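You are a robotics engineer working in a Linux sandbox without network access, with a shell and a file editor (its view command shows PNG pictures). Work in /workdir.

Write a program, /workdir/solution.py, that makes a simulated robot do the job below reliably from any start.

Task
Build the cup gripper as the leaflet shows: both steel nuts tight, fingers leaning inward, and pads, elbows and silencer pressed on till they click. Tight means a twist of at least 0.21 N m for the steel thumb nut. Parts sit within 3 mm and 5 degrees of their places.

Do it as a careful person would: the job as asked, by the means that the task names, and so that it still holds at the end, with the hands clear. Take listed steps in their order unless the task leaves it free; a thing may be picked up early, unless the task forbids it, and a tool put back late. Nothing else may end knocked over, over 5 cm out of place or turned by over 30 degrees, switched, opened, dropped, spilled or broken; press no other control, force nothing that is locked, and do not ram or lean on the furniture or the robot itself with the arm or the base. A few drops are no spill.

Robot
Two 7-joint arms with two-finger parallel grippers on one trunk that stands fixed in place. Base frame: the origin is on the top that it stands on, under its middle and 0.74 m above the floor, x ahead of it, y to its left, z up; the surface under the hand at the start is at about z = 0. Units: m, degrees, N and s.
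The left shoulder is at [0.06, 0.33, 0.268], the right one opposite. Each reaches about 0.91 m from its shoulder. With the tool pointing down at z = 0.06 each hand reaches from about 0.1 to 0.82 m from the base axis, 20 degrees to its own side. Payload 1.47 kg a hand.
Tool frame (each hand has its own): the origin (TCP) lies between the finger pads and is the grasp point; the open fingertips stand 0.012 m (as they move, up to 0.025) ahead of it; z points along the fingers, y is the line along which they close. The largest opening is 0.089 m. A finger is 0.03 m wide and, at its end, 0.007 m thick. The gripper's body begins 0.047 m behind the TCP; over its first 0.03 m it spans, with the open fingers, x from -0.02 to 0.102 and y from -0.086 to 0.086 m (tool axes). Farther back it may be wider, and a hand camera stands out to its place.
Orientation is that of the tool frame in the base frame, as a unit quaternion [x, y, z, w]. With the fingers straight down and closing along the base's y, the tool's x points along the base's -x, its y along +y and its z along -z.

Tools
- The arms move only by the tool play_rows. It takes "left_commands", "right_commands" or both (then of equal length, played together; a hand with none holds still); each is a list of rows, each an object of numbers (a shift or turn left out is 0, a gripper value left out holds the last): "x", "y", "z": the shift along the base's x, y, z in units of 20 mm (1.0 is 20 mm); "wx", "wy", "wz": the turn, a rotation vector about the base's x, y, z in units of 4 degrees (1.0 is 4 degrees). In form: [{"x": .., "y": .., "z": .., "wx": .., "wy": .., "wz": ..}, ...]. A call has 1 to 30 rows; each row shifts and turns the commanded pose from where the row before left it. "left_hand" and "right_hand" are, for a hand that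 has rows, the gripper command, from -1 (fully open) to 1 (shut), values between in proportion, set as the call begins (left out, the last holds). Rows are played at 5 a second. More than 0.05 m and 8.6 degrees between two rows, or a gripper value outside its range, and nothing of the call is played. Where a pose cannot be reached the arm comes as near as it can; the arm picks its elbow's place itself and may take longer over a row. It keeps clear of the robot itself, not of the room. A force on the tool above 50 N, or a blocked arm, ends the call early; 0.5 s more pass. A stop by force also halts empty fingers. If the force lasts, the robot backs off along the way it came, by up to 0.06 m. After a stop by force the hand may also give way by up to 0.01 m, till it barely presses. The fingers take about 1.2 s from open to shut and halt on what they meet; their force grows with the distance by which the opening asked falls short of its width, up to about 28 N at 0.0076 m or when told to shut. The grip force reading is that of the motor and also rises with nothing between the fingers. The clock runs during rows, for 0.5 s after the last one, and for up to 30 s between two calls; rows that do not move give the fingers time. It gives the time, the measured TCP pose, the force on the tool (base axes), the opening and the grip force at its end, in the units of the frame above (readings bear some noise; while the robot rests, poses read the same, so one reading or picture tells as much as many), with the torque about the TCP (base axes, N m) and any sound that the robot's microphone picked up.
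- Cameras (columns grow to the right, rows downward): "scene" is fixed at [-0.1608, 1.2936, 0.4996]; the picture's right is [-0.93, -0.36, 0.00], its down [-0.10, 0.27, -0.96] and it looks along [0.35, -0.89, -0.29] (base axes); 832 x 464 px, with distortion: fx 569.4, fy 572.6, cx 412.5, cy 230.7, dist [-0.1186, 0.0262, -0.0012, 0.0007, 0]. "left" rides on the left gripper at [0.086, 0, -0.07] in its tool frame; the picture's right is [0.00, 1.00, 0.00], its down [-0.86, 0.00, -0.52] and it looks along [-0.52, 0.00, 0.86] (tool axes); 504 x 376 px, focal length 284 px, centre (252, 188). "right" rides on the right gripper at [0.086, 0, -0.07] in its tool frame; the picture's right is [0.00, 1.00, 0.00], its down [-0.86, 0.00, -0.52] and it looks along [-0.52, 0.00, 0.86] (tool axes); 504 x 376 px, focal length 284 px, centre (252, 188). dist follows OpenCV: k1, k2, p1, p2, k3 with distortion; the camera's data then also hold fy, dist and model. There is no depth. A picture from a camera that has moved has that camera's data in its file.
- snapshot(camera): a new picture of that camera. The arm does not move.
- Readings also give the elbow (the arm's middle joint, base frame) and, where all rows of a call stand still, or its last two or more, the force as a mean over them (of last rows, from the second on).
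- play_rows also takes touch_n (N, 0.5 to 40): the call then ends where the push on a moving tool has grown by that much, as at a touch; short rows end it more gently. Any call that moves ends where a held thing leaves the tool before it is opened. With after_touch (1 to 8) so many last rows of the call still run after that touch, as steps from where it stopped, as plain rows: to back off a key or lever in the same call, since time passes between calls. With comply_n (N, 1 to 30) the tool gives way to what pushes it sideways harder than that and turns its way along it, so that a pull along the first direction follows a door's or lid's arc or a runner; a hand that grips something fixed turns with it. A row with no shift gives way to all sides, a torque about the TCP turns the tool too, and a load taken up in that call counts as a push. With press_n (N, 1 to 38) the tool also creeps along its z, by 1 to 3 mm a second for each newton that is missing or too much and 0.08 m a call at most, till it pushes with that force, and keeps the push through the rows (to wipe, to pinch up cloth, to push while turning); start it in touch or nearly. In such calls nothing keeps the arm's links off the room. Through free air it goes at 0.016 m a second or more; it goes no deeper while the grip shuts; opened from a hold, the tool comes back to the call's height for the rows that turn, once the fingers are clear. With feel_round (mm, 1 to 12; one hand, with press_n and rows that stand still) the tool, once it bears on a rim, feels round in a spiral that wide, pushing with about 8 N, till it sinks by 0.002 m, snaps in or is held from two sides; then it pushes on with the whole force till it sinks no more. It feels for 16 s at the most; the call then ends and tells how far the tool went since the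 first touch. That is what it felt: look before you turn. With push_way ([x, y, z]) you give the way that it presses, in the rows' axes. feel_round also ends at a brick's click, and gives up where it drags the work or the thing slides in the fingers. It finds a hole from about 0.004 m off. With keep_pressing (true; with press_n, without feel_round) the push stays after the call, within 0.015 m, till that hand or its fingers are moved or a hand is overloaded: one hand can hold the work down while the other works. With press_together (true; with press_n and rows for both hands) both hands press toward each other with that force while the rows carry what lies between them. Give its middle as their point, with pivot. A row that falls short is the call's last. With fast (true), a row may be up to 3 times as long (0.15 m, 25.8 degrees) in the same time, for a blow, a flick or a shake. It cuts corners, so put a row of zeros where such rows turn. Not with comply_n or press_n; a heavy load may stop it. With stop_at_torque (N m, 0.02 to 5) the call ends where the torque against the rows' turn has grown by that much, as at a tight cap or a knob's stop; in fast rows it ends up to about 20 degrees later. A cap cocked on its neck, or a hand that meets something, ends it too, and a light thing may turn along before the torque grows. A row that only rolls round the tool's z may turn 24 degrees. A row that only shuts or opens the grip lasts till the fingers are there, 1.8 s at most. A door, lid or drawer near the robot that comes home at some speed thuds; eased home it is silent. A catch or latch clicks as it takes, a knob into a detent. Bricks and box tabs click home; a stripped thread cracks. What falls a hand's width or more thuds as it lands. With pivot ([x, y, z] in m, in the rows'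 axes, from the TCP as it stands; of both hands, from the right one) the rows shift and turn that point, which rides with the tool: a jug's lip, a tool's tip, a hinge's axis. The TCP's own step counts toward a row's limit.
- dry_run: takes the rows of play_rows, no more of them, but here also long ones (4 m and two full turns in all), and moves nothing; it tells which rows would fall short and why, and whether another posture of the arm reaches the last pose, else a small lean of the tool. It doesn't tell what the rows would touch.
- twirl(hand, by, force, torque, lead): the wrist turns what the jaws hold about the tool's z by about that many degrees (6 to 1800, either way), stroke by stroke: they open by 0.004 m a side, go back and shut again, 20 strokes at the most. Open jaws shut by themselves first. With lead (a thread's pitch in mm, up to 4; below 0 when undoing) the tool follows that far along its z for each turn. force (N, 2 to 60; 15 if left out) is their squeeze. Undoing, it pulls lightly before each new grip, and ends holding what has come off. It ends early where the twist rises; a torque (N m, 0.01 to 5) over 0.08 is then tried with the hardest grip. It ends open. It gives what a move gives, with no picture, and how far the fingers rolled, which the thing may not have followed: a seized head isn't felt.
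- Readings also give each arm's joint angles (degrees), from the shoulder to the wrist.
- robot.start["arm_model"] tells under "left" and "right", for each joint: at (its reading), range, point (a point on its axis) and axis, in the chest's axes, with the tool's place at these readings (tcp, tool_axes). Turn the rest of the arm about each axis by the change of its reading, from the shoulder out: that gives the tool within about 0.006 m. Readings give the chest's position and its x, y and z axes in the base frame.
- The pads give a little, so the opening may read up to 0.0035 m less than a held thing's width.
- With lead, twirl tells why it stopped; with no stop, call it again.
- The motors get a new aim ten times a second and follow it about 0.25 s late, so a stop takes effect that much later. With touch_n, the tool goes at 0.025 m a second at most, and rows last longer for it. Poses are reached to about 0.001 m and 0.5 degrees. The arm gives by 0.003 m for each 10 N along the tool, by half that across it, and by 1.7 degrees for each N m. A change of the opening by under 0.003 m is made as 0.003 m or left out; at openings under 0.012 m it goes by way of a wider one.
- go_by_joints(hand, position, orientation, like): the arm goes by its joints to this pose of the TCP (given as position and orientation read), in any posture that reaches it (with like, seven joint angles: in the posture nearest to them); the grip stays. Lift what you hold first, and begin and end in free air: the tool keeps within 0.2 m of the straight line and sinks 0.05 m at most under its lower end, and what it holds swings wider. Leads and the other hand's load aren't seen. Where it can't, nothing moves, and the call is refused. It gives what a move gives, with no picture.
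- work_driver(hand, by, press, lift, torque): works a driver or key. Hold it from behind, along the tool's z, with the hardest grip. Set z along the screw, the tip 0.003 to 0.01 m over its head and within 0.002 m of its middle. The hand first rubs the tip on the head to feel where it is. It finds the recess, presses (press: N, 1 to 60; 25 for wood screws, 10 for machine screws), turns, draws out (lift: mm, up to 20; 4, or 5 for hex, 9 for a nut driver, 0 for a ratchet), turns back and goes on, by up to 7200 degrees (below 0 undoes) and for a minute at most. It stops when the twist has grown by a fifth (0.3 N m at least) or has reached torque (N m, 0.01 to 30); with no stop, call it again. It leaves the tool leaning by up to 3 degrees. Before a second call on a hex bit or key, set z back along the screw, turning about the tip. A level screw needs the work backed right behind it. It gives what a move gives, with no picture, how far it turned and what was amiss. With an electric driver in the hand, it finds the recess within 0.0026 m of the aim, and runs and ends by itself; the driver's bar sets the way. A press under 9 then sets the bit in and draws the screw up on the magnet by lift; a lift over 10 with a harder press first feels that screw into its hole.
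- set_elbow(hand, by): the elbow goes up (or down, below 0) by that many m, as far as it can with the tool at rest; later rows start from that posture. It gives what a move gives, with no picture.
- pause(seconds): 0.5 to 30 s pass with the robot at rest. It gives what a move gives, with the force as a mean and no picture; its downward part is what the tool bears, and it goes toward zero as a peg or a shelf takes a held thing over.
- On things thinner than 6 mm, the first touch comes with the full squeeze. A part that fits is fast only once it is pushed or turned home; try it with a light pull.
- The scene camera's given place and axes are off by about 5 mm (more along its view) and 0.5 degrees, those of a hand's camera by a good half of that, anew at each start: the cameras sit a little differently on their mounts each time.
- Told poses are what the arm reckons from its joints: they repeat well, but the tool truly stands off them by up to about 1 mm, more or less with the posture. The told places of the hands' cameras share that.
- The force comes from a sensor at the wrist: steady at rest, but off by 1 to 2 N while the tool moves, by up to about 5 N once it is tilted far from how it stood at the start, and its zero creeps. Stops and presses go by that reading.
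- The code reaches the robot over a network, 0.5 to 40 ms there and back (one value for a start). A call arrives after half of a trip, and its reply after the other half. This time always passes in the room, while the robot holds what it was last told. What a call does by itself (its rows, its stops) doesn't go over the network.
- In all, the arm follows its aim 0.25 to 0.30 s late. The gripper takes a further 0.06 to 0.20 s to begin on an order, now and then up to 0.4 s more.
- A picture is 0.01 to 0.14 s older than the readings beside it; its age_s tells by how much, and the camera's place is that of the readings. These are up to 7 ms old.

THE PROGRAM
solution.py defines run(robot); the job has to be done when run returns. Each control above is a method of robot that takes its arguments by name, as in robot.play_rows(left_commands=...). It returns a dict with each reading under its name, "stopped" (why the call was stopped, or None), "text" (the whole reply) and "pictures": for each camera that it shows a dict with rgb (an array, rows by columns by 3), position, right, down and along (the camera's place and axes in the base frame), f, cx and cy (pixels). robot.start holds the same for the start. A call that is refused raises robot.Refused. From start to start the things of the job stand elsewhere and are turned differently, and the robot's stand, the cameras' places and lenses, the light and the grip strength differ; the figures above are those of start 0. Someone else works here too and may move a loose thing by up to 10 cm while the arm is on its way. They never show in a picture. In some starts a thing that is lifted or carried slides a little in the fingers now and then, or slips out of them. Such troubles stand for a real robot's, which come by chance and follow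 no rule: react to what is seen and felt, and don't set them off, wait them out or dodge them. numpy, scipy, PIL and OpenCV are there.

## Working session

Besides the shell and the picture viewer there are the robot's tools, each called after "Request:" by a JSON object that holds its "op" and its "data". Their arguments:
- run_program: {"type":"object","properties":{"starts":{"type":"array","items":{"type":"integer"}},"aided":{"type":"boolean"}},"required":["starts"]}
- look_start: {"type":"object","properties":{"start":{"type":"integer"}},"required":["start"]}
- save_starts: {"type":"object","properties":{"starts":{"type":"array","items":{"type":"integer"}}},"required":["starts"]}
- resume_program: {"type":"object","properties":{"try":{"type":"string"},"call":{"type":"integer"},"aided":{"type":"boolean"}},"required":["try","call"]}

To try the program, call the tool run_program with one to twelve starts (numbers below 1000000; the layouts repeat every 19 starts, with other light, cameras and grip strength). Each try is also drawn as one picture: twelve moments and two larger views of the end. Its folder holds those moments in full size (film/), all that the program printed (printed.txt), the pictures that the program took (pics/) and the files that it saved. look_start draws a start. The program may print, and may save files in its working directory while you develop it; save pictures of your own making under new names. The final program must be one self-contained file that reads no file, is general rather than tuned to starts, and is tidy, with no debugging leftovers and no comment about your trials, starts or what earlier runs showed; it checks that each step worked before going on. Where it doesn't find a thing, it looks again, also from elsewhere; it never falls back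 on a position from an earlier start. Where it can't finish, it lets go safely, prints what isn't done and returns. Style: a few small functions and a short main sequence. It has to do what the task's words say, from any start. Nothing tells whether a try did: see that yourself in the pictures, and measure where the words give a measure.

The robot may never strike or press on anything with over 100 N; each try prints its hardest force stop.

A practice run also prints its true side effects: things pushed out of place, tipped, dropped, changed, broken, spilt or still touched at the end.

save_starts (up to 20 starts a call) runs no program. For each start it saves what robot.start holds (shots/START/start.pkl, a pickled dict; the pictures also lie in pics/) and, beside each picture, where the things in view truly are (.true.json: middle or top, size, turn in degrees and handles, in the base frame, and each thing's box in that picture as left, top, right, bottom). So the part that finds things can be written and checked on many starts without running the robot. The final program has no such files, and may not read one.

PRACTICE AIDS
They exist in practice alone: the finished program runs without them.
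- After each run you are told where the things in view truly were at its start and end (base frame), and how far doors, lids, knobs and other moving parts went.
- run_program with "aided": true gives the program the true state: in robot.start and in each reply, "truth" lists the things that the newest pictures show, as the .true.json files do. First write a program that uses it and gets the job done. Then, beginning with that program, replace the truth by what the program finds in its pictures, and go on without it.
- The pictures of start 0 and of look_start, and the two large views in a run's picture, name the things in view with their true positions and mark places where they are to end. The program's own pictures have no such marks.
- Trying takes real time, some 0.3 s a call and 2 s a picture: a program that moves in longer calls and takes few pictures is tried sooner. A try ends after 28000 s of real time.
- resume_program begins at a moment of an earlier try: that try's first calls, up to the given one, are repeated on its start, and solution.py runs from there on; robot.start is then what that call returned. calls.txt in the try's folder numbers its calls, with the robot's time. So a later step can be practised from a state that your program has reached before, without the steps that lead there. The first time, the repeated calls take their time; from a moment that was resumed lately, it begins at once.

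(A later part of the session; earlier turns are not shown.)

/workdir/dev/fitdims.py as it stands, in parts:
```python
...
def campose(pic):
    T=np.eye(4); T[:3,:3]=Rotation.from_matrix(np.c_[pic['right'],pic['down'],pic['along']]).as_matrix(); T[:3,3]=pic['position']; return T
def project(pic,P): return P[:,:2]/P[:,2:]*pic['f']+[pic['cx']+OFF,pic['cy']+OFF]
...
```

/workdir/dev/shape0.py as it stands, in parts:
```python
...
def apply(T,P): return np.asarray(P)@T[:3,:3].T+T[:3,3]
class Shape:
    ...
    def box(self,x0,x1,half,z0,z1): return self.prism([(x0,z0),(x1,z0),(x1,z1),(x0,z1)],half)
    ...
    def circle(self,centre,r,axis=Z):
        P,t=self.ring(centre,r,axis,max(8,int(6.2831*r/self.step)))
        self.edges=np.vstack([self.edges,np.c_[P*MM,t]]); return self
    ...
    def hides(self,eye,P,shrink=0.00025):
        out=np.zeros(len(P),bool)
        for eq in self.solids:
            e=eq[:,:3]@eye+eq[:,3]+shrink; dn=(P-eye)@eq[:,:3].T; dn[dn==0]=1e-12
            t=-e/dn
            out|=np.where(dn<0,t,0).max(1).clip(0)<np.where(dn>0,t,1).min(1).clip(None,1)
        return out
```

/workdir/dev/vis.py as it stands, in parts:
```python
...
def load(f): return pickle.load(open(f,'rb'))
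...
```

Request:
{"op": "run_program", "data": {"starts": [3], "aided": true}}

```text
start 3: the program ran to its end; ended at 335 s after 111 calls; force stops 0; side effects: none; picture: runs/005_start3/film.png
truly, at the start (base frame, m): wedge piston middle [0.274, 0.233, 0.024], turned 55.0 degrees; sliding jaw middle [0.152, -0.221, 0.021], turned 142.0 degrees; cup finger middle [0.272, -0.173, 0.038], turned -81.0 degrees; sliding jaw middle [0.263, -0.278, 0.021], turned 62.0 degrees; cup finger middle [0.411, -0.276, 0.038], turned -118.0 degrees; guide cover middle [0.384, 0.021, 0.006], turned 97.0 degrees; finger pad middle [0.164, -0.117, 0.013], turned -85.0 degrees; finger pad middle [0.157, -0.04, 0.013], turned -145.0 degrees; steel thumb nut middle [0.398, -0.173, 0.011], turned 113.0 degrees; air elbow middle [0.163, 0.226, 0.007], turned -72.0 degrees; steel thumb nut middle [0.168, -0.342, 0.011], turned -105.0 degrees; air elbow middle [0.155, 0.113, 0.007], turned -35.0 degrees; air silencer middle [0.39, 0.258, 0.01], turned 51.0 degrees; cavity half middle [0.387, 0.437, 0.044], turned -90.0 degrees; cavity half middle [0.387, 0.512, 0.044], turned 90.0 degrees; cavity half middle [0.292, 0.437, 0.044], turned -90.0 degrees
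truly, at the end (base frame, m): wedge piston middle [0.257, 0.035, 0.03], turned 15.0 degrees; sliding jaw middle [0.152, -0.221, 0.021], turned 142.0 degrees; cup finger middle [0.272, -0.173, 0.038], turned -81.0 degrees; sliding jaw middle [0.245, -0.366, 0.021], turned 64.0 degrees; cup finger middle [0.411, -0.276, 0.038], turned -118.0 degrees; guide cover middle [0.384, 0.021, 0.006], turned 97.0 degrees; finger pad middle [0.164, -0.117, 0.013], turned -85.0 degrees; finger pad middle [0.157, -0.04, 0.013], turned -145.0 degrees; steel thumb nut middle [0.257, -0.065, 0.059], turned -159.0 degrees; air elbow middle [0.163, 0.226, 0.007], turned -72.0 degrees; steel thumb nut middle [0.168, -0.342, 0.011], turned -105.0 degrees; air elbow middle [0.155, 0.113, 0.007], turned -35.0 degrees; air silencer middle [0.39, 0.258, 0.01], turned 51.0 degrees; gripper housing middle [0.238, 0.035, 0.032], turned -90.0 degrees; cavity half middle [0.387, 0.437, 0.044], turned -90.0 degrees; cavity half middle [0.292, 0.437, 0.044], turned -90.0 degrees
[([0.384, 0.021, 0.006], 97.0, 0)]
at nut 138.9 [0.3965, -0.1714, 0.0329] F [-0.3, -0.1, 0.2] M [0.03, -0.03, 0.01] o 0.0497 0.1 None ['head pan, tilt: [-9.8, 63.6]']
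closed 141.4 [0.3965, -0.1714, 0.033] F [0.0, -0.6, -0.2] M [0.07, -0.02, 0.0] o 0.0296 27.8 None ['head pan, tilt: [-9.8, 63.6]']
hover nut 148.3 [0.256, -0.0643, 0.1033] F [-0.1, 0.1, -0.4] M [-0.01, -0.03, -0.01] o 0.0296 28.1 None ['head pan, tilt: [-9.8, 63.6]']
STOP stopped in row 7 (right hand): the force on the tool changed by as much as was asked; the commanded pose now lies on the row's line, as far along as the tool got
 touch; left 17.4 mm 150.2 [0.2557, -0.0641, 0.096] F [-0.3, 0.2, -0.9] M [-0.02, -0.04, 0.0] o 0.0296 28.3 stopped in row 7 (right hand): the force on the tool changed by as much as was asked; the commanded pose now lies on the row's line, as far along as the tool got ['head pan, tilt: [-9.8, 63.6]', "stopped in row 7 (right hand): the force on the tool changed by as much as was asked; the commanded pose now lies on the row's line, as far along as the tool got"]
twirl 192.9 [0.2569, -0.0649, 0.0949] F [0.2, -0.1, 0.0] M [0.02, 0.03, 0.0] o 0.0449 0.1 None ['head pan, tilt: [-9.8, 63.6]', 'fingers rolled: 720.0', 'strokes: 5']
[([0.257, -0.065, 0.064], 110.0, 0), ([0.168, -0.342, 0.011], -105.0, 0)]
twirl 244.6 [0.2575, -0.0656, 0.0927] F [-0.2, 0.0, 0.0] M [0.0, -0.03, 0.01] o 0.0449 0.0 None ['head pan, tilt: [-9.8, 63.6]', 'fingers rolled: 720.0', 'strokes: 6']
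[([0.257, -0.065, 0.062], 109.0, 0), ([0.168, -0.342, 0.011], -105.0, 0)]
twirl 296.4 [0.2569, -0.0657, 0.0902] F [0.2, -0.2, 0.2] M [0.02, 0.02, 0.02] o 0.0445 0.0 None ['head pan, tilt: [-9.8, 63.6]', 'fingers rolled: 720.0', 'strokes: 6']
[([0.257, -0.065, 0.059], 104.0, 0), ([0.168, -0.342, 0.011], -105.0, 0)]
twirl 323.4 [0.2581, -0.066, 0.0891] F [0.0, -0.3, 0.3] M [0.03, 0.01, 0.0] o 0.0445 0.1 the twist at the wrist rose to the torque asked for ['head pan, tilt: [-9.8, 63.6]', 'fingers rolled: 253.0', 'strokes: 4', 'stopped: the twist at the wrist rose to the torque asked for']
[([0.257, -0.065, 0.059], -158.0, 0), ([0.168, -0.342, 0.011], -105.0, 0)]
twirl 335.4 [0.2581, -0.066, 0.089] F [-0.2, -0.3, -0.1] M [0.04, -0.04, 0.01] o 0.0445 0.1 the twist at the wrist rose to the torque asked for ['head pan, tilt: [-9.8, 63.6]', 'fingers rolled: 1.0', 'strokes: 2', 'stopped: the twist at the wrist rose to the torque asked for']
[([0.257, -0.065, 0.059], -159.0, 0), ([0.168, -0.342, 0.011], -105.0, 0)]
```

```bash
cd /workdir; cut -c1-420 runs/005_start3/printed.txt
```

```text
zero 1.0 [0.3903, -0.0309, 0.304] F [0.1, -0.2, 0.0] M [0.03, 0.02, 0.0] o 0.0888 0.0 None ['head pan, tilt: [-9.8, 63.6]']
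zero 1.9 [0.3903, -0.0309, 0.304] F [0.1, -0.1, -0.1] M [0.01, 0.01, 0.0] o 0.0888 0.0 None ['head pan, tilt: [-9.8, 63.6]']
zero 2.9 [0.3903, -0.0309, 0.304] F [0.0, -0.1, 0.0] M [0.02, 0.0, 0.0] o 0.0888 0.1 None ['head pan, tilt: [-9.8, 63.6]']
0.3mm 4.1 [0.3903, -0.0309, 0.304] F [0.1, -0.1, -0.1] M [0.01, 0.01, 0.0] o 0.0888 0.1 None ['head pan, tilt: [-9.8, 63.6]']
0.3mm 5.2 [0.3915, -0.0312, 0.3039] F [0.0, 0.0, 0.0] M [-0.01, 0.0, 0.0] o 0.0888 0.0 None ['head pan, tilt: [-9.8, 63.6]']
0.3mm 6.4 [0.3914, -0.0311, 0.3039] F [0.0, -0.1, 0.0] M [0.02, 0.0, 0.0] o 0.0888 0.0 None ['head pan, tilt: [-9.8, 63.6]']
at piston 16.6 [0.2751, 0.2336, 0.0581] F [0.0, -0.1, 0.0] M [0.02, 0.01, 0.0] o 0.0308 0.0 None ['head pan, tilt: [-9.8, 63.6]']
closed 19.1 [0.2751, 0.2336, 0.0581] F [0.1, -0.4, 0.1] M [0.02, 0.01, -0.01] o 0.012 28.3 None ['head pan, tilt: [-9.8, 63.6]']
hover piston 26.0 [0.2575, 0.0348, 0.0986] F [0.2, 0.0, -1.5] M [0.0, 0.04, -0.01] o 0.012 28.4 None ['head pan, tilt: [-9.8, 63.6]']
STOP stopped in row 19 (left hand): the force on the tool changed by as much as was asked; the commanded pose now lies on the row's line, as far along as the tool got
 touch; left 2.0 mm 30.4 [0.2574, 0.0348, 0.0638] F [0.0, 0.3, 0.8] M [0.0, 0.04, -0.01] o 0.012 27.7 stopped in row 19 (left hand): the force on the tool changed by as much as was asked; the commanded pose now lies on the row's line, as far along as the tool got ['head pan, tilt: [-9.8, 63.6]', "stopped in row 19 (left hand): the force on the tool changed by as much as was asked; the commanded pose now lies on the r
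[([0.257, 0.035, 0.03], 15.0, 0)]
at jaw1 45.4 [0.2622, -0.2736, 0.0389] F [-0.1, 0.5, -0.1] M [-0.08, -0.01, -0.01] o 0.042 0.0 None ['head pan, tilt: [-9.8, 63.6]']
closed 48.1 [0.2622, -0.2735, 0.0389] F [0.0, 0.5, -0.1] M [-0.08, 0.0, 0.0] o 0.0 22.9 None ['head pan, tilt: [-9.8, 63.6]']
hover jaw1 56.3 [0.2557, 0.0796, 0.0937] F [-0.1, 0.5, -0.3] M [-0.08, -0.01, 0.0] o 0.0 22.7 None ['head pan, tilt: [-9.8, 63.6]']
 touch; left -2.0 mm 60.1 [0.2549, 0.0796, 0.0609] F [0.5, 0.4, -0.1] M [-0.06, 0.06, -0.01] o 0.0 22.5 None ['head pan, tilt: [-9.8, 63.6]']
[([0.152, -0.221, 0.021], 142.0, 0), ([0.245, -0.366, 0.021], 64.0, 0)]
short right [ 0.147 -0.219  0.17 ] [ 0.1806 -0.1232  0.1706] time_s: 66.6
left_position: [0.3494, 0.4495, 0.3008]
left_orientation: [0.499, 0.866, 0.0, -0.002]
left_wrist_force: [0.2, -0.5, 0.1]
left_moment: [0.08, 0.02, -0.01]
left_opening: 0.0231
left_grip_force: 0.1
left_joint angles: [-17.2, -32.7, -3.9, 134.6, -2.3, 78.1, 100.0]
left_elbow: [-0.05, 0.3, 
short right [ 0.147 -0.219  0.039] [ 0.1792 -0.1248  0.1683] time_s: 67.4
left_position: [0.3495, 0.4494, 0.3007]
left_orientation: [0.499, 0.866, 0.0, -0.002]
left_wrist_force: [0.3, -0.4, 0.1]
left_moment: [0.06, 0.04, -0.01]
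left_opening: 0.0231
left_grip_force: 0.1
left_joint angles: [-17.2, -32.6, -3.9, 134.6, -2.3, 78.1, 100.0]
left_elbow: [-0.05, 0.3, 
short right [ 0.147 -0.219  0.039] [ 0.1777 -0.1261  0.1671] time_s: 68.1
left_position: [0.3495, 0.4494, 0.3007]
left_orientation: [0.499, 0.866, 0.0, -0.002]
left_wrist_force: [0.3, -0.3, 0.1]
left_moment: [0.05, 0.04, -0.01]
left_opening: 0.0231
left_grip_force: 0.0
left_joint angles: [-17.2, -32.6, -3.9, 134.6, -2.3, 78.1, 100.0]
left_elbow: [-0.05, 0.3, 
at jaw2 68.1 [0.1777, -0.1261, 0.1671] F [-0.1, 0.2, 0.2] M [-0.03, -0.02, 0.0] o 0.042 0.1 None ['right hand out of reach, approached as far as the arm can: row 1 (row 1: joint 2, 7 at its end (1 is at the shoulder); short by 0.025 m and 3.0 degrees)', 'head pan, tilt: [-9.8, 63.6]']
closed 70.7 [0.1774, -0.1261, 0.167] F [0.1, 0.3, 0.3] M [-0.05, 0.0, 0.0] o 0.0 21.9 None ['head pan, tilt: [-9.8, 63.6]']
short right [ 0.217 -0.067  0.17 ] [ 0.1773 -0.1248  0.1712] time_s: 73.4
left_position: [0.3495, 0.4494, 0.3007]
left_orientation: [0.5, 0.866, 0.0, -0.002]
left_wrist_force: [0.3, -0.4, 0.1]
left_moment: [0.06, 0.05, -0.01]
left_opening: 0.0231
left_grip_force: 0.1
left_joint angles: [-17.2, -32.6, -3.9, 134.6, -2.3, 78.1, 100.0]
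left_elbow: [-0.05, 0.3, 0.
short right [ 0.256 -0.009  0.17 ] [ 0.1774 -0.1249  0.1711] time_s: 74.2
left_position: [0.3495, 0.4494, 0.3007]
left_orientation: [0.499, 0.867, 0.0, -0.002]
left_wrist_force: [0.3, -0.4, 0.2]
left_moment: [0.07, 0.05, -0.01]
left_opening: 0.0231
left_grip_force: 0.1
left_joint angles: [-17.2, -32.6, -3.9, 134.6, -2.3, 78.1, 100.0]
left_elbow: [-0.05, 0.3, 
short right [ 0.256 -0.009  0.093] [ 0.1765 -0.1235  0.171 ] time_s: 75.0
left_position: [0.3495, 0.4494, 0.3007]
left_orientation: [0.5, 0.866, 0.0, -0.002]
left_wrist_force: [0.4, -0.4, 0.2]
left_moment: [0.06, 0.06, -0.01]
left_opening: 0.0231
left_grip_force: 0.1
left_joint angles: [-17.2, -32.6, -3.9, 134.6, -2.3, 78.1, 100.0]
left_elbow: [-0.05, 0.3, 0.
short right [ 0.256 -0.009  0.093] [ 0.1764 -0.1235  0.172 ] time_s: 75.7
left_position: [0.3495, 0.4494, 0.3007]
left_orientation: [0.5, 0.866, 0.0, -0.002]
left_wrist_force: [0.3, -0.4, 0.2]
left_moment: [0.06, 0.05, -0.01]
left_opening: 0.0231
left_grip_force: 0.0
left_joint angles: [-17.2, -32.6, -3.9, 134.6, -2.3, 78.1, 100.0]
left_elbow: [-0.05, 0.3, 0.
hover jaw2 75.7 [0.1764, -0.1235, 0.172] F [0.5, 0.2, 0.1] M [-0.03, 0.07, -0.01] o 0.0 21.5 None ['right hand out of reach, approached as far as the arm can: row 1 (row 1: joint 2, 7 at its end (1 is at the shoulder); short by 0.008 m and 6.0 degrees)', 'head pan, tilt: [-9.8, 63.6]']
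short right [ 0.176 -0.124  0.14 ] [ 0.1742 -0.1221  0.1652] time_s: 77.3
left_position: [0.3495, 0.4494, 0.3007]
left_orientation: [0.499, 0.867, 0.0, -0.002]
left_wrist_force: [0.4, -0.3, 0.2]
left_moment: [0.05, 0.06, -0.01]
left_opening: 0.0231
left_grip_force: 0.1
left_joint angles: [-17.2, -32.7, -3.9, 134.6, -2.3, 78.1, 100.0]
left_elbow: [-0.05, 0.3, 
 touch; left 102.3 mm 77.3 [0.1742, -0.1221, 0.1652] F [0.1, 0.2, -0.2] M [-0.02, 0.01, 0.0] o 0.0 21.5 None ['right hand out of reach, approached as far as the arm can: row 5 (row 5: joint 2, 7 at its end (1 is at the shoulder); short by 0.004 m and 0.0 degrees)', 'head pan, tilt: [-9.8, 63.6]']
 feel; left 97.7 mm 89.9 [0.173, -0.1219, 0.1606] F [-0.2, 0.1, 0.0] M [-0.01, -0.02, 0.0] o 0.0 21.5 None ['right hand out of reach, approached as far as the arm can: row 2, 3, 4, 5, 6, 7, 8, 9, 10 (row 2: joint 2, 7 at its end (1 is at the shoulder); short by 0.0 m and 0.0 degrees)', 'head pan, tilt: [-9.8, 63.6]']
[([0.152, -0.221, 0.021], 142.0, 0), ([0.245, -0.366, 0.021], 64.0, 0)]
short right [0.382 0.022 0.17 ] [ 0.234  -0.0793  0.1711] time_s: 96.0
left_position: [0.3495, 0.4495, 0.3008]
left_orientation: [0.499, 0.866, 0.0, -0.002]
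left_wrist_force: [0.3, -0.4, 0.2]
left_moment: [0.07, 0.03, -0.01]
left_opening: 0.0231
left_grip_force: 0.0
left_joint angles: [-17.2, -32.6, -3.9, 134.6, -2.3, 78.1, 100.0]
left_elbow: [-0.05, 0.3, 
short right [0.382 0.022 0.024] [ 0.2384 -0.0745  0.1668] time_s: 96.8
left_position: [0.3495, 0.4494, 0.3007]
left_orientation: [0.5, 0.866, 0.0, -0.002]
left_wrist_force: [0.3, -0.4, 0.1]
left_moment: [0.07, 0.04, -0.01]
left_opening: 0.0231
left_grip_force: 0.0
left_joint angles: [-17.2, -32.7, -3.9, 134.6, -2.3, 78.1, 100.0]
left_elbow: [-0.05, 0.3, 0.
short right [0.382 0.022 0.024] [ 0.2431 -0.0708  0.1609] time_s: 97.6
left_position: [0.3495, 0.4494, 0.3007]
left_orientation: [0.5, 0.866, 0.0, -0.002]
left_wrist_force: [0.2, -0.4, 0.2]
left_moment: [0.07, 0.03, -0.01]
left_opening: 0.0231
left_grip_force: 0.1
left_joint angles: [-17.2, -32.7, -3.9, 134.6, -2.3, 78.1, 100.0]
left_elbow: [-0.05, 0.3, 0.
at cover 97.6 [0.2431, -0.0708, 0.1609] F [-0.3, -0.3, 0.1] M [0.04, -0.05, 0.01] o 0.0764 0.2 None ['right hand out of reach, approached as far as the arm can: row 1 (row 1: joint 2, 7 at its end (1 is at the shoulder); short by 0.02 m and 1.0 degrees)', 'head pan, tilt: [-9.8, 63.6]']
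closed 100.5 [0.2431, -0.0708, 0.1607] F [-0.4, -0.1, 0.0] M [0.01, -0.07, 0.0] o 0.0 22.5 None ['head pan, tilt: [-9.8, 63.6]']
hover cover 106.4 [0.256, 0.0352, 0.0976] F [-0.1, 0.2, 0.1] M [-0.04, -0.01, 0.0] o 0.0 23.1 None ['head pan, tilt: [-9.8, 63.6]']
STOP stopped in row 12 (right hand): the force on the tool changed by as much as was asked; the commanded pose now lies on the row's line, as far along as the tool got
 touch; left 20.9 mm 109.4 [0.2562, 0.0357, 0.0785] F [-0.1, 0.3, 0.2] M [-0.07, 0.0, 0.0] o 0.0 22.9 stopped in row 12 (right hand): the force on the tool changed by as much as was asked; the commanded pose now lies on the row's line, as far along as the tool got ['head pan, tilt: [-9.8, 63.6]', "stopped in row 12 (right hand): the force on the tool changed by as much as was asked; the commanded pose now lies on the
 feel; left 20.8 mm 126.6 [0.2605, 0.0343, 0.0784] F [0.9, 0.1, 8.1] M [0.04, -0.01, 0.0] o 0.0 22.5 None ['the right tool went since the first touch: [0.004, -0.0019, -0.0002]', 'head pan, tilt: [-9.8, 63.6]']
short right [0.26  0.034 0.128] [0.2594 0.0332 0.1255] time_s: 130.7
left_position: [0.3495, 0.4494, 0.3007]
left_orientation: [0.5, 0.866, 0.0, -0.002]
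left_wrist_force: [0.4, -0.5, 0.2]
left_moment: [0.09, 0.05, -0.01]
left_opening: 0.0231
left_grip_force: 0.0
left_joint angles: [-17.2, -32.6, -3.9, 134.6, -2.3, 78.1, 100.0]
left_elbow: [-0.05, 0.3, 0
[([0.384, 0.021, 0.006], 97.0, 0)]
at nut 138.9 [0.3965, -0.1714, 0.0329] F [-0.3, -0.1, 0.2] M [0.03, -0.03, 0.01] o 0.0497 0.1 None ['head pan, tilt: [-9.8, 63.6]']
closed 141.4 [0.3965, -0.1714, 0.033] F [0.0, -0.6, -0.2] M [0.07, -0.02, 0.0] o 0.0296 27.8 None ['head pan, tilt: [-9.8, 63.6]']
hover nut 148.3 [0.256, -0.0643, 0.1033] F [-0.1, 0.1, -0.4] M [-0.01, -0.03, -0.01] o 0.0296 28.1 None ['head pan, tilt: [-9.8, 63.6]']
STOP stopped in row 7 (right hand): the force on the tool changed by as much as was asked; the commanded pose now lies on the row's line, as far along as the tool got
 touch; left 17.4 mm 150.2 [0.2557, -0.0641, 0.096] F [-0.3, 0.2, -0.9] M [-0.02, -0.04, 0.0] o 0.0296 28.3 stopped in row 7 (right hand): the force on the tool changed by as much as was asked; the commanded pose now lies on the row's line, as far along as the tool got ['head pan, tilt: [-9.8, 63.6]', "stopped in row 7 (right hand): the force on the tool changed by as much as was asked; the commanded pose now lies on
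twirl 192.9 [0.2569, -0.0649, 0.0949] F [0.2, -0.1, 0.0] M [0.02, 0.03, 0.0] o 0.0449 0.1 None ['head pan, tilt: [-9.8, 63.6]', 'fingers rolled: 720.0', 'strokes: 5']
[([0.257, -0.065, 0.064], 110.0, 0), ([0.168, -0.342, 0.011], -105.0, 0)]
twirl 244.6 [0.2575, -0.0656, 0.0927] F [-0.2, 0.0, 0.0] M [0.0, -0.03, 0.01] o 0.0449 0.0 None ['head pan, tilt: [-9.8, 63.6]', 'fingers rolled: 720.0', 'strokes: 6']
[([0.257, -0.065, 0.062], 109.0, 0), ([0.168, -0.342, 0.011], -105.0, 0)]
twirl 296.4 [0.2569, -0.0657, 0.0902] F [0.2, -0.2, 0.2] M [0.02, 0.02, 0.02] o 0.0445 0.0 None ['head pan, tilt: [-9.8, 63.6]', 'fingers rolled: 720.0', 'strokes: 6']
[([0.257, -0.065, 0.059], 104.0, 0), ([0.168, -0.342, 0.011], -105.0, 0)]
twirl 323.4 [0.2581, -0.066, 0.0891] F [0.0, -0.3, 0.3] M [0.03, 0.01, 0.0] o 0.0445 0.1 the twist at the wrist rose to the torque asked for ['head pan, tilt: [-9.8, 63.6]', 'fingers rolled: 253.0', 'strokes: 4', 'stopped: the twist at the wrist rose to the torque asked for']
[([0.257, -0.065, 0.059], -158.0, 0), ([0.168, -0.342, 0.011], -105.0, 0)]
twirl 335.4 [0.2581, -0.066, 0.089] F [-0.2, -0.3, -0.1] M [0.04, -0.04, 0.01] o 0.0445 0.1 the twist at the wrist rose to the torque asked for ['head pan, tilt: [-9.8, 63.6]', 'fingers rolled: 1.0', 'strokes: 2', 'stopped: the twist at the wrist rose to the torque asked for']
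[([0.257, -0.065, 0.059], -159.0, 0), ([0.168, -0.342, 0.011], -105.0, 0)]
```

```bash
cd /workdir
cat > dev/e5.py <<'E'
def tip(w): return 0.012+np.sqrt(0.055**2-(w/2-0.009)**2)-0.04204
def run(robot):
    n='right'; st=robot.start
    cmd=np.array(st[n+'_position']); 
    def mv(p,step=0.03,tail=0,show=True,**kw):
        nonlocal cmd
        d=np.array(p)-cmd; k=max(1,int(np.ceil(np.linalg.norm(d)/step)))
        r=robot.play_rows(right_commands=[dict(zip('xyz',map(float,d/k/0.02)))]*k+[{}]*tail,**kw); cmd=np.array(p,float)
        if r['stopped']: cmd=np.array(r[n+'_position'])
        if show: print(np.round(d*1000,1),tail,'err',np.round((r[n+'_position']-cmd)*1000,1),r[n+'_orientation'][0::2],r[n+'_orientation'][3],r[n+'_wrist_force'][2])
        return r
    T=np.array([0.257,0.035,0.12])
    mv(T); mv(T,tail=2); mv(T,tail=5); r=robot.pause(seconds=2); print(np.array(r[n+'_position'])-T)
    for d in ([0.03,0,0],[-0.03,0,0],[0,0.03,0],[0,-0.03,0],[0,0,0.03],[0,0,-0.02],[0.003,0,0],[-0.003,0,0],[0,0.003,0],[0,-0.003,0],[0,0,0.003],[0,0,0.01],[0,0,0.01]):
        mv(T+d,show=False); mv(T,step=0.005,tail=2)
    print('small')
    for k in range(1,7): mv(T+[0.0003*k,0,0],tail=2)
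    for k in range(1,7): mv(T+[0.0018,0.0003*k,0],tail=2)
    print('down')
    for k in range(1,6): mv(T+[0.0018,0.0018,-0.003*k],tail=2)
    mv(T,right_hand=1,tail=6)
    for name,xy,z in [('table',[0.257,-0.125],0),('housing',[0.257,-0.05],0.036),('table',[0.33,-0.1],0),('cover',[0.394,-0.06],0.012),('ledge',[0.207,0.01],0.014),('floor',[0.257,0.08],0.025)]:
        if name=='floor':
            mv([cmd[0],cmd[1],0.12],show=False); robot.play_rows(right_commands=[{'wz':1.5}]*15)
        mv([cmd[0],cmd[1],0.12],show=False); mv([*xy,0.12],show=False); mv([*xy,z+0.032],show=False,tail=2)
        r=mv([*xy,z+0.018],step=0.001,touch_n=2,show=False); print(name,r[n+'_position'],r[n+'_position'][2]-tip(0),r[n+'_wrist_force'])
        for k in range(2):
            r=mv(cmd-[0,0,0.001],tail=3,show=False); print('   ',r[n+'_position'][2]-tip(0),r[n+'_wrist_force'])
E
cat dev/xlib.py dev/e5.py > solution.py
```

```text
(no output)
```

Request:
{"op": "run_program", "data": {"starts": [3], "aided": true}}

```text
start 3: the program ran to its end; ended at 119 s after 86 calls; force stops 0; side effects: cg housing is still touched; picture: runs/006_start3/film.png
truly, at the start (base frame, m): wedge piston middle [0.274, 0.233, 0.024], turned 55.0 degrees; sliding jaw middle [0.152, -0.221, 0.021], turned 142.0 degrees; cup finger middle [0.272, -0.173, 0.038], turned -81.0 degrees; sliding jaw middle [0.263, -0.278, 0.021], turned 62.0 degrees; cup finger middle [0.411, -0.276, 0.038], turned -118.0 degrees; guide cover middle [0.384, 0.021, 0.006], turned 97.0 degrees; finger pad middle [0.164, -0.117, 0.013], turned -85.0 degrees; finger pad middle [0.157, -0.04, 0.013], turned -145.0 degrees; steel thumb nut middle [0.398, -0.173, 0.011], turned 113.0 degrees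; air elbow middle [0.163, 0.226, 0.007], turned -72.0 degrees; steel thumb nut middle [0.168, -0.342, 0.011], turned -105.0 degrees; air elbow middle [0.155, 0.113, 0.007], turned -35.0 degrees; air silencer middle [0.39, 0.258, 0.01], turned 51.0 degrees; cavity half middle [0.387, 0.437, 0.044], turned -90.0 degrees; cavity half middle [0.387, 0.512, 0.044], turned 90.0 degrees; cavity half middle [0.292, 0.437, 0.044], turned -90.0 degrees
truly, at the end (base frame, m): wedge piston middle [0.274, 0.233, 0.024], turned 55.0 degrees; sliding jaw middle [0.152, -0.221, 0.021], turned 142.0 degrees; cup finger middle [0.272, -0.173, 0.038], turned -81.0 degrees; sliding jaw middle [0.263, -0.278, 0.021], turned 62.0 degrees; cup finger middle [0.411, -0.276, 0.038], turned -118.0 degrees; guide cover middle [0.384, 0.021, 0.006], turned 97.0 degrees; finger pad middle [0.164, -0.117, 0.013], turned -85.0 degrees; finger pad middle [0.157, -0.04, 0.013], turned -145.0 degrees; steel thumb nut middle [0.398, -0.173, 0.011], turned 113.0 degrees; air elbow middle [0.163, 0.226, 0.007], turned -72.0 degrees; steel thumb nut middle [0.168, -0.342, 0.011], turned -105.0 degrees; air elbow middle [0.155, 0.113, 0.007], turned -35.0 degrees; air silencer middle [0.39, 0.258, 0.01], turned 51.0 degrees; gripper housing middle [0.238, 0.032, 0.032], turned -90.0 degrees; cavity half middle [0.387, 0.437, 0.044], turned -90.0 degrees; cavity half middle [0.387, 0.512, 0.044], turned 90.0 degrees
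2, 0.0] 0.001 -0.2
[-3.  0.  0.] 2 err [-0.2 -0.7  0.1] [-0.002, 0.0] 0.001 -0.4
[3. 0. 0.] 2 err [ 0.1 -0.5  0. ] [-0.001, 0.0] 0.001 -0.4
[ 0. -3.  0.] 2 err [ 0.3 -0.3 -0.4] [-0.002, 0.0] 0.001 0.1
[0. 3. 0.] 2 err [-1.   0.   0.1] [-0.002, 0.0] 0.001 -0.3
[ 0.  0. -3.] 2 err [-0.5 -0.6  0.4] [-0.002, 0.0] 0.001 -0.8
[  0.   0. -10.] 2 err [-0.3 -0.6  0.3] [-0.002, 0.0] 0.001 0.5
[  0.   0. -10.] 2 err [-0.4 -0.4  0. ] [-0.002, 0.0] 0.001 -0.1
small
[0.3 0.  0. ] 2 err [-0.7 -0.3  0.1] [-0.002, 0.0] 0.001 -0.2
[0.3 0.  0. ] 2 err [-0.1 -0.4  0.1] [-0.002, 0.0] 0.001 0.0
[0.3 0.  0. ] 2 err [-0.5 -0.4  0.1] [-0.002, 0.0] 0.001 0.0
[0.3 0.  0. ] 2 err [-0.8 -0.4  0.1] [-0.002, 0.0] 0.001 -0.1
[0.3 0.  0. ] 2 err [ 0.  -0.3  0.1] [-0.002, 0.0] 0.001 0.1
[0.3 0.  0. ] 2 err [-0.4 -0.4  0.1] [-0.002, 0.0] 0.001 0.1
[0.  0.3 0. ] 2 err [-0.4 -0.7  0.1] [-0.002, 0.0] 0.001 0.1
[0.  0.3 0. ] 2 err [-0.  -0.2  0.1] [-0.002, 0.0] 0.001 -0.2
[0.  0.3 0. ] 2 err [-0.  -0.5  0.2] [-0.002, 0.0] 0.001 -0.2
[0.  0.3 0. ] 2 err [-0.  -0.8  0.2] [-0.002, 0.0] 0.001 -0.1
[0.  0.3 0. ] 2 err [ 0.1 -0.3  0.1] [-0.002, 0.0] 0.001 -0.1
[0.  0.3 0. ] 2 err [ 0.1 -0.6  0.1] [-0.002, 0.0] 0.001 0.0
down
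[ 0.  0. -3.] 2 err [-0.9 -0.2 -0.1] [-0.002, 0.0] 0.001 -0.1
[ 0.  0. -3.] 2 err [-0.7 -0.7  0.4] [-0.002, 0.0] 0.001 -0.1
[ 0.  0. -3.] 2 err [-0.3 -0.4  0.5] [-0.002, 0.0] 0.001 -0.1
[ 0.  0. -3.] 2 err [-0.5 -0.7  0.3] [-0.002, 0.0] 0.001 -0.1
[ 0.  0. -3.] 2 err [-0.4 -0.3  0.4] [-0.002, 0.0] 0.001 0.2
[-1.8 -1.8 15. ] 6 err [-0.4 -0.5  0.4] [-0.001, 0.001] 0.001 -0.1
table [0.2566, -0.1255, 0.0294] 0.005181360134997853 [0.4, 0.2, 0.1]
    0.005081360134997853 [0.1, 0.0, 2.6]
    0.005081360134997853 [-0.5, -0.1, 5.2]
housing [0.2569, -0.0487, 0.0677] 0.04348136013499785 [1.5, 4.1, -2.0]
    0.04348136013499785 [1.1, 3.4, 0.1]
    0.043181360134997855 [0.5, 3.0, 2.0]
table [0.3303, -0.101, 0.0247] 0.0004813601349978533 [-0.1, -0.1, 0.3]
    0.0003813601349978539 [-0.8, -0.7, 2.8]
    0.0003813601349978539 [-1.7, -1.5, 5.5]
cover [0.3938, -0.0602, 0.0363] 0.012081360134997852 [0.0, 0.2, 0.5]
    0.012081360134997852 [-0.7, -0.6, 2.7]
    0.012081360134997852 [-1.7, -1.3, 5.2]
ledge [0.2066, 0.0099, 0.0404] 0.016181360134997852 [0.3, -0.1, 0.4]
    0.016181360134997852 [0.0, -0.9, 2.9]
    0.016181360134997852 [-0.6, -2.2, 5.6]
floor [0.2573, 0.0799, 0.0481] 0.02388136013499785 [0.1, 0.2, 0.7]
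    0.02388136013499785 [-0.2, -0.9, 2.7]
    0.02388136013499785 [-0.1, -2.1, 5.3]
```

```bash
cd /workdir; head -40 runs/006_start3/printed.txt
```

```text
[-133.3   65.9 -184.1] 0 err [-0.7  0.  -0.1] [-0.001, -0.001] 0.001 -0.2
[0. 0. 0.] 2 err [-0.5 -0.1  0.1] [-0.002, 0.0] 0.001 -0.2
[0. 0. 0.] 5 err [-0.5 -0.1  0.1] [-0.002, 0.0] 0.001 -0.3
[-0.0005 -0.0001  0.0001]
[-30.   0.   0.] 2 err [-0.6 -0.4 -0.4] [-0.002, 0.0] 0.001 -0.2
[30.  0.  0.] 2 err [-0.1 -0.4  0.1] [-0.002, 0.0] 0.001 0.2
[  0. -30.   0.] 2 err [-0.3 -0.5  0.4] [-0.001, 0.0] 0.001 -0.2
[ 0. 30.  0.] 2 err [-0.3  0.  -0.3] [-0.002, 0.0] 0.001 -0.2
[  0.   0. -30.] 2 err [-0.6 -0.4  0. ] [-0.002, 0.0] 0.001 -0.2
[ 0.  0. 20.] 2 err [-0.2 -0.7  0.1] [-0.002, 0.0] 0.001 -0.2
[-3.  0.  0.] 2 err [-0.2 -0.7  0.1] [-0.002, 0.0] 0.001 -0.4
[3. 0. 0.] 2 err [ 0.1 -0.5  0. ] [-0.001, 0.0] 0.001 -0.4
[ 0. -3.  0.] 2 err [ 0.3 -0.3 -0.4] [-0.002, 0.0] 0.001 0.1
[0. 3. 0.] 2 err [-1.   0.   0.1] [-0.002, 0.0] 0.001 -0.3
[ 0.  0. -3.] 2 err [-0.5 -0.6  0.4] [-0.002, 0.0] 0.001 -0.8
[  0.   0. -10.] 2 err [-0.3 -0.6  0.3] [-0.002, 0.0] 0.001 0.5
[  0.   0. -10.] 2 err [-0.4 -0.4  0. ] [-0.002, 0.0] 0.001 -0.1
small
[0.3 0.  0. ] 2 err [-0.7 -0.3  0.1] [-0.002, 0.0] 0.001 -0.2
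[0.3 0.  0. ] 2 err [-0.1 -0.4  0.1] [-0.002, 0.0] 0.001 0.0
[0.3 0.  0. ] 2 err [-0.5 -0.4  0.1] [-0.002, 0.0] 0.001 0.0
[0.3 0.  0. ] 2 err [-0.8 -0.4  0.1] [-0.002, 0.0] 0.001 -0.1
[0.3 0.  0. ] 2 err [ 0.  -0.3  0.1] [-0.002, 0.0] 0.001 0.1
[0.3 0.  0. ] 2 err [-0.4 -0.4  0.1] [-0.002, 0.0] 0.001 0.1
[0.  0.3 0. ] 2 err [-0.4 -0.7  0.1] [-0.002, 0.0] 0.001 0.1
[0.  0.3 0. ] 2 err [-0.  -0.2  0.1] [-0.002, 0.0] 0.001 -0.2
[0.  0.3 0. ] 2 err [-0.  -0.5  0.2] [-0.002, 0.0] 0.001 -0.2
[0.  0.3 0. ] 2 err [-0.  -0.8  0.2] [-0.002, 0.0] 0.001 -0.1
[0.  0.3 0. ] 2 err [ 0.1 -0.3  0.1] [-0.002, 0.0] 0.001 -0.1
[0.  0.3 0. ] 2 err [ 0.1 -0.6  0.1] [-0.002, 0.0] 0.001 0.0
down
[ 0.  0. -3.] 2 err [-0.9 -0.2 -0.1] [-0.002, 0.0] 0.001 -0.1
[ 0.  0. -3.] 2 err [-0.7 -0.7  0.4] [-0.002, 0.0] 0.001 -0.1
[ 0.  0. -3.] 2 err [-0.3 -0.4  0.5] [-0.002, 0.0] 0.001 -0.1
[ 0.  0. -3.] 2 err [-0.5 -0.7  0.3] [-0.002, 0.0] 0.001 -0.1
[ 0.  0. -3.] 2 err [-0.4 -0.3  0.4] [-0.002, 0.0] 0.001 0.2
[-1.8 -1.8 15. ] 6 err [-0.4 -0.5  0.4] [-0.001, 0.001] 0.001 -0.1
table [0.2566, -0.1255, 0.0294] 0.005181360134997853 [0.4, 0.2, 0.1]
    0.005081360134997853 [0.1, 0.0, 2.6]
    0.005081360134997853 [-0.5, -0.1, 5.2]
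```

```bash
cd /workdir
cat > dev/fit3.py <<'E'
from fitdims import *
from vis import rect
def tip(w): return 0.012+np.sqrt(0.055**2-(w/2-0.009)**2)-0.04204
cam=np.load('cam3r.npy')
ims=[]
for i,w in [(0,0.0888),(2,0.0528),(4,0.0179)]:
    d=load(f'/workdir/runs/004_start3/own_{i}.pkl'); v=d['pic']; T=campose(v)@cam
    tool=np.eye(4); tool[:3,:3]=d['R']; tool[:3,3]=d['p']; M=np.linalg.inv(T)@tool
    print(np.linalg.inv(M)[:3,3], (np.linalg.inv(tool)@campose(v))[:3,3])
    f=4; a=cv2.resize(v['rgb'][:,:,::-1],None,fx=f,fy=f,interpolation=cv2.INTER_CUBIC); a=(255*(a/255.)**0.5).astype('uint8')
    t=tip(w)*1000
    for s in (-1,1):
        S=Shape(2).box(-15,15,3.5,t-38,t); P=S.edges[:,:3]; eye=np.linalg.inv(M)[:3,3]; o=np.array([0,s*(w/2+0.0035),0])
        P=P[~S.hides(eye-o,P)]+o
        for p in project(v,apply(M,P)): cv2.circle(a,(int((p[0]+.5)*f*16),int((p[1]+.5)*f*16)),20,(0,0,255),-1,cv2.LINE_AA,4)
    ims.append(a[220*f:376*f,52*f:452*f][::-1,::-1])
cv2.imwrite('/workdir/m1.png',np.vstack(ims[::2]))
E
cd dev; python3 fit3.py
```

```text
[ 0.08601137  0.00010873 -0.06771017] [ 0.08743267  0.0009404  -0.06973223]
[ 0.08601123  0.00010938 -0.06761019] [ 0.08743247  0.0009412  -0.06963223]
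[ 0.086011    0.00011019 -0.06751022] [ 0.08743226  0.000942   -0.06953224]
```

View /workdir/m1.png

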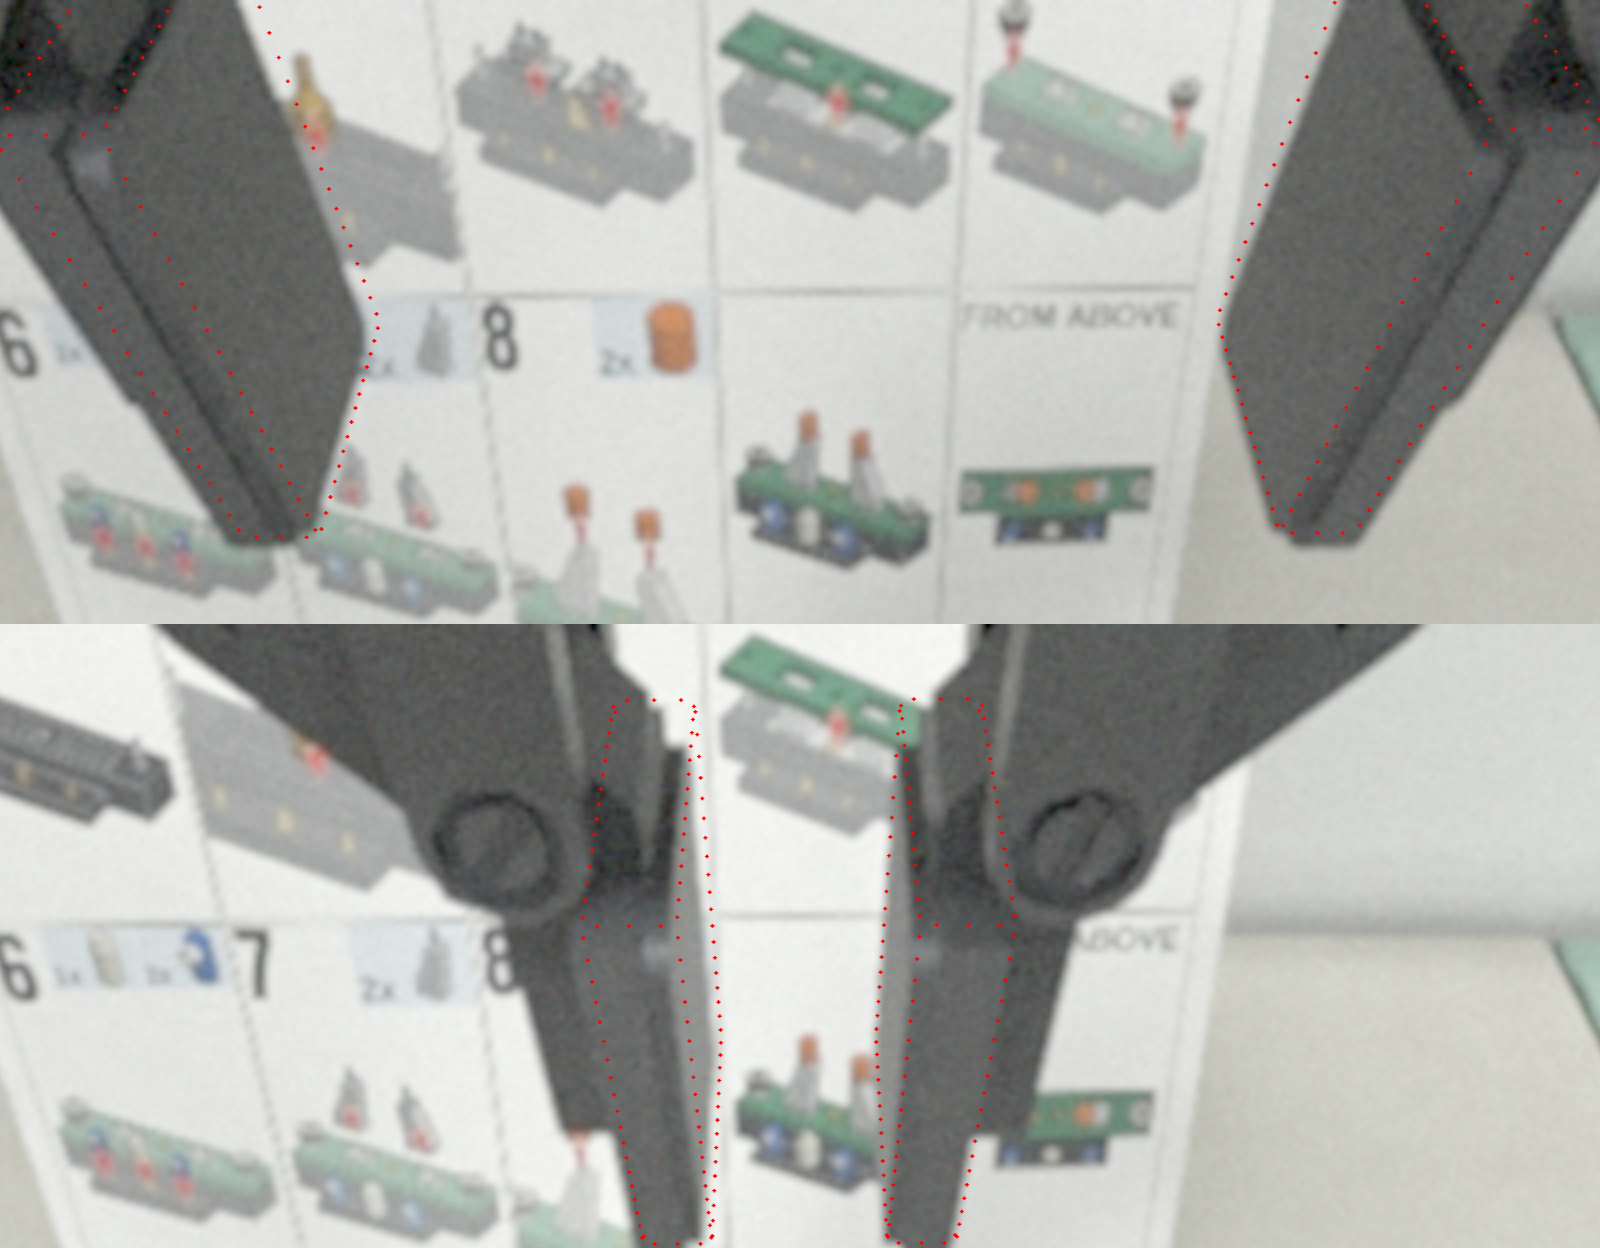

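```bash
cd /workdir/dev; cat > fit4.py <<'E'
from fitdims import *
NOM=np.eye(4); NOM[:3,:3]=np.c_[[0,1,0],[-0.8551,0,-0.5184],[-0.5184,0,0.8551]]; NOM[:3,3]=[0.086,0,-0.07]
for s in range(19):
    st=load(f'/workdir/shots/{s}/start.pkl'); out=[]
    for h in ('left','right'):
        v=st['pictures'][h]; tool=np.eye(4); tool[:3,:3]=Rotation.from_quat(st[h+'_orientation']).as_matrix(); tool[:3,3]=st[h+'_position']
        M=np.linalg.inv(tool)@campose(v)
        g=v['rgb'].mean(2); m=(g<45).astype('uint8'); n,lab=cv2.connectedComponents(m); tips=[]
        for u in (60,444):
            ys,xs=np.nonzero(lab==lab[360,u]); y0=ys.min(); tips+= [(xs[ys<=y0+2].mean()-251.5)/v['f']*284,(y0-187.5)/v['f']*284]
        out.append(f"{np.round((M[:3,3]-NOM[:3,3])*1000,1)} {np.round(Rotation.from_matrix(NOM[:3,:3].T@M[:3,:3]).as_rotvec(degrees=True),2)} f{v['f']} {np.round(tips,0)} {v['rgb'].shape[1]} {'dist' in v}")
    print(s,' | '.join(out), 'head' if any('head' in k for k in st) else '', [c for c in st['pictures']])
E
python3 fit4.py
```

```text
0 [ 0.4 -0.3  0. ] [ 0.    0.05 -0.05] f283.6 [-131.   53.  124.   54.] 504 False | [-0.5 -1.  -0.3] [-0.    0.06 -0.03] f283.6 [-124.   52.  138.   52.] 504 False  ['scene', 'right', 'left']
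1 [0.5 0.1 0.2] [ 0.12 -0.08  0.11] f283.6 [-126.   41.  126.   41.] 504 False | [-1.3 -0.1  0.1] [ 0.06 -0.03  0.08] f283.6 [-137.   47.  139.   49.] 504 False  ['scene', 'right', 'left']
2 [0.2 0.  0.1] [ 0.03  0.07 -0.02] f283.6 [-122.   51.  180.   43.] 504 False | [-0.8  0.2 -0.3] [ 0.13 -0.01 -0.02] f283.6 [-126.   30.  129.   54.] 504 False  ['scene', 'right', 'left']
3 [1.1 0.1 0.9] [ 0.21 -0.14  0.04] f283.6 [-121.   44.  129.   43.] 504 False | [ 1.3  1.1 -0.1] [ 0.21 -0.1  -0.06] f283.6 [-131.   53.  135.   53.] 504 False head ['scene', 'right', 'left']
4 [-0.   0.1  0.1] [ 0.14  0.04 -0.07] f283.6 [-136.   48.  136.   48.] 504 False | [-0.9  0.6 -0.2] [ 0.14 -0.01 -0.16] f283.6 [-122.   50.  141.   50.] 504 False  ['scene', 'right', 'left']
5 [ 0.4  0.4 -0.3] [ 0.12 -0.02 -0.02] f283.6 [-194.   60.  140.   64.] 504 False | [ 1.6  0.9 -0. ] [0.05 0.03 0.01] f283.6 [-136.   54.  125.   55.] 504 False head ['scene', 'right', 'left']
6 [ 0.2 -0.1 -0. ] [ 0.12  0.08 -0.01] f283.6 [-134.   56.  136.   57.] 504 False | [ 0.5 -0.8 -0.2] [0.17 0.01 0.09] f283.6 [-135.   50.  137.   49.] 504 False head ['scene', 'right', 'left']
7 [0.5 0.1 0.1] [0.04 0.1  0.  ] f283.6 [-110.   53.  126.   55.] 504 False | [1.4 0.4 0. ] [ 0.01  0.1  -0.02] f283.6 [-124.   60.  144.   49.] 504 False  ['scene', 'right', 'left']
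8 [-0.   0.3 -0.1] [ 0.12 -0.06 -0.04] f283.6 [-172.   33.  143.   44.] 504 False | [-0.8  0.6  0. ] [ 0.14  0.03 -0.03] f283.6 [-133.   53.  134.   55.] 504 False  ['scene', 'right', 'left']
9 [0.  0.1 0.2] [ 0.12 -0.01  0.11] f283.6 [-129.   53.  135.   52.] 504 False | [-0.6  0.6  0. ] [0.1  0.04 0.13] f283.6 [-126.   55.  135.   56.] 504 False  ['scene', 'right', 'left']
10 [ 0.4 -0.4  0.1] [0.1  0.06 0.06] f283.6 [-133.   48.  135.   47.] 504 False | [ 0.1 -1.3 -0.1] [0.09 0.11 0.09] f283.6 [-124.   48.  137.   47.] 504 False  ['scene', 'right', 'left']
11 [-0.3  0.1 -0. ] [ 0.07 -0.06 -0.04] f283.6 [   1. -188.  142.   50.] 504 False | [-0.4  1.   0.1] [ 0.1  -0.01 -0.1 ] f283.6 [-144.   60.  127.   60.] 504 False  ['scene', 'right', 'left']
12 [ 0.4 -0.2  0.1] [-0.01  0.06 -0.05] f283.6 [-119.   49.  132.   49.] 504 False | [ 1.3 -0.4  0.3] [-0.02 -0.   -0.06] f283.6 [-127.   55.  134.   53.] 504 False  ['scene', 'right', 'left']
13 [ 0.1  0.  -0. ] [ 0.07 -0.09 -0.  ] f283.6 [   8. -188.  120.   43.] 504 False | [-0.7  0.4 -0. ] [ 0.1  -0.09 -0.01] f283.6 [-136.   52.  136.   53.] 504 False  ['scene', 'right', 'left']
14 [ 0.5 -0.   0.1] [ 0.09 -0.12 -0.03] f283.6 [-147.   54.  136.   54.] 504 False | [ 0.6 -0.9  0.3] [ 0.11 -0.09 -0.1 ] f283.6 [-125.   48.  125.   49.] 504 False  ['scene', 'right', 'left']
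15 [ 0.7 -0.3  0.2] [ 0.12 -0.    0.  ] f283.6 [-124.   59.  125.   59.] 504 False | [ 1.4 -1.   0.2] [ 0.08  0.08 -0.04] f283.6 [-137.   59.  125.   58.] 504 False  ['scene', 'right', 'left']
16 [ 0.1 -0.3 -0.2] [-0.03  0.03 -0.02] f283.6 [-125.   61.  124.   60.] 504 False | [ 0.3 -0.9  0.2] [0.   0.02 0.03] f283.6 [-145.   51.  130.   51.] 504 False  ['scene', 'right', 'left']
17 [-0.1 -0.1  0. ] [ 0.02 -0.07  0.16] f283.6 [-129.   49.  139.   48.] 504 False | [-0.7 -0.7  0. ] [ 0.05 -0.06  0.14] f283.6 [-131.   55.  137.   57.] 504 False  ['scene', 'right', 'left']
18 [0.5 0.1 0. ] [-0.01 -0.03  0.  ] f283.6 [-140.   48.  122.   49.] 504 False | [1.  0.2 0.1] [-0.01 -0.04 -0.06] f283.6 [-130.   48.  131.   49.] 504 False  ['scene', 'right', 'left']
```

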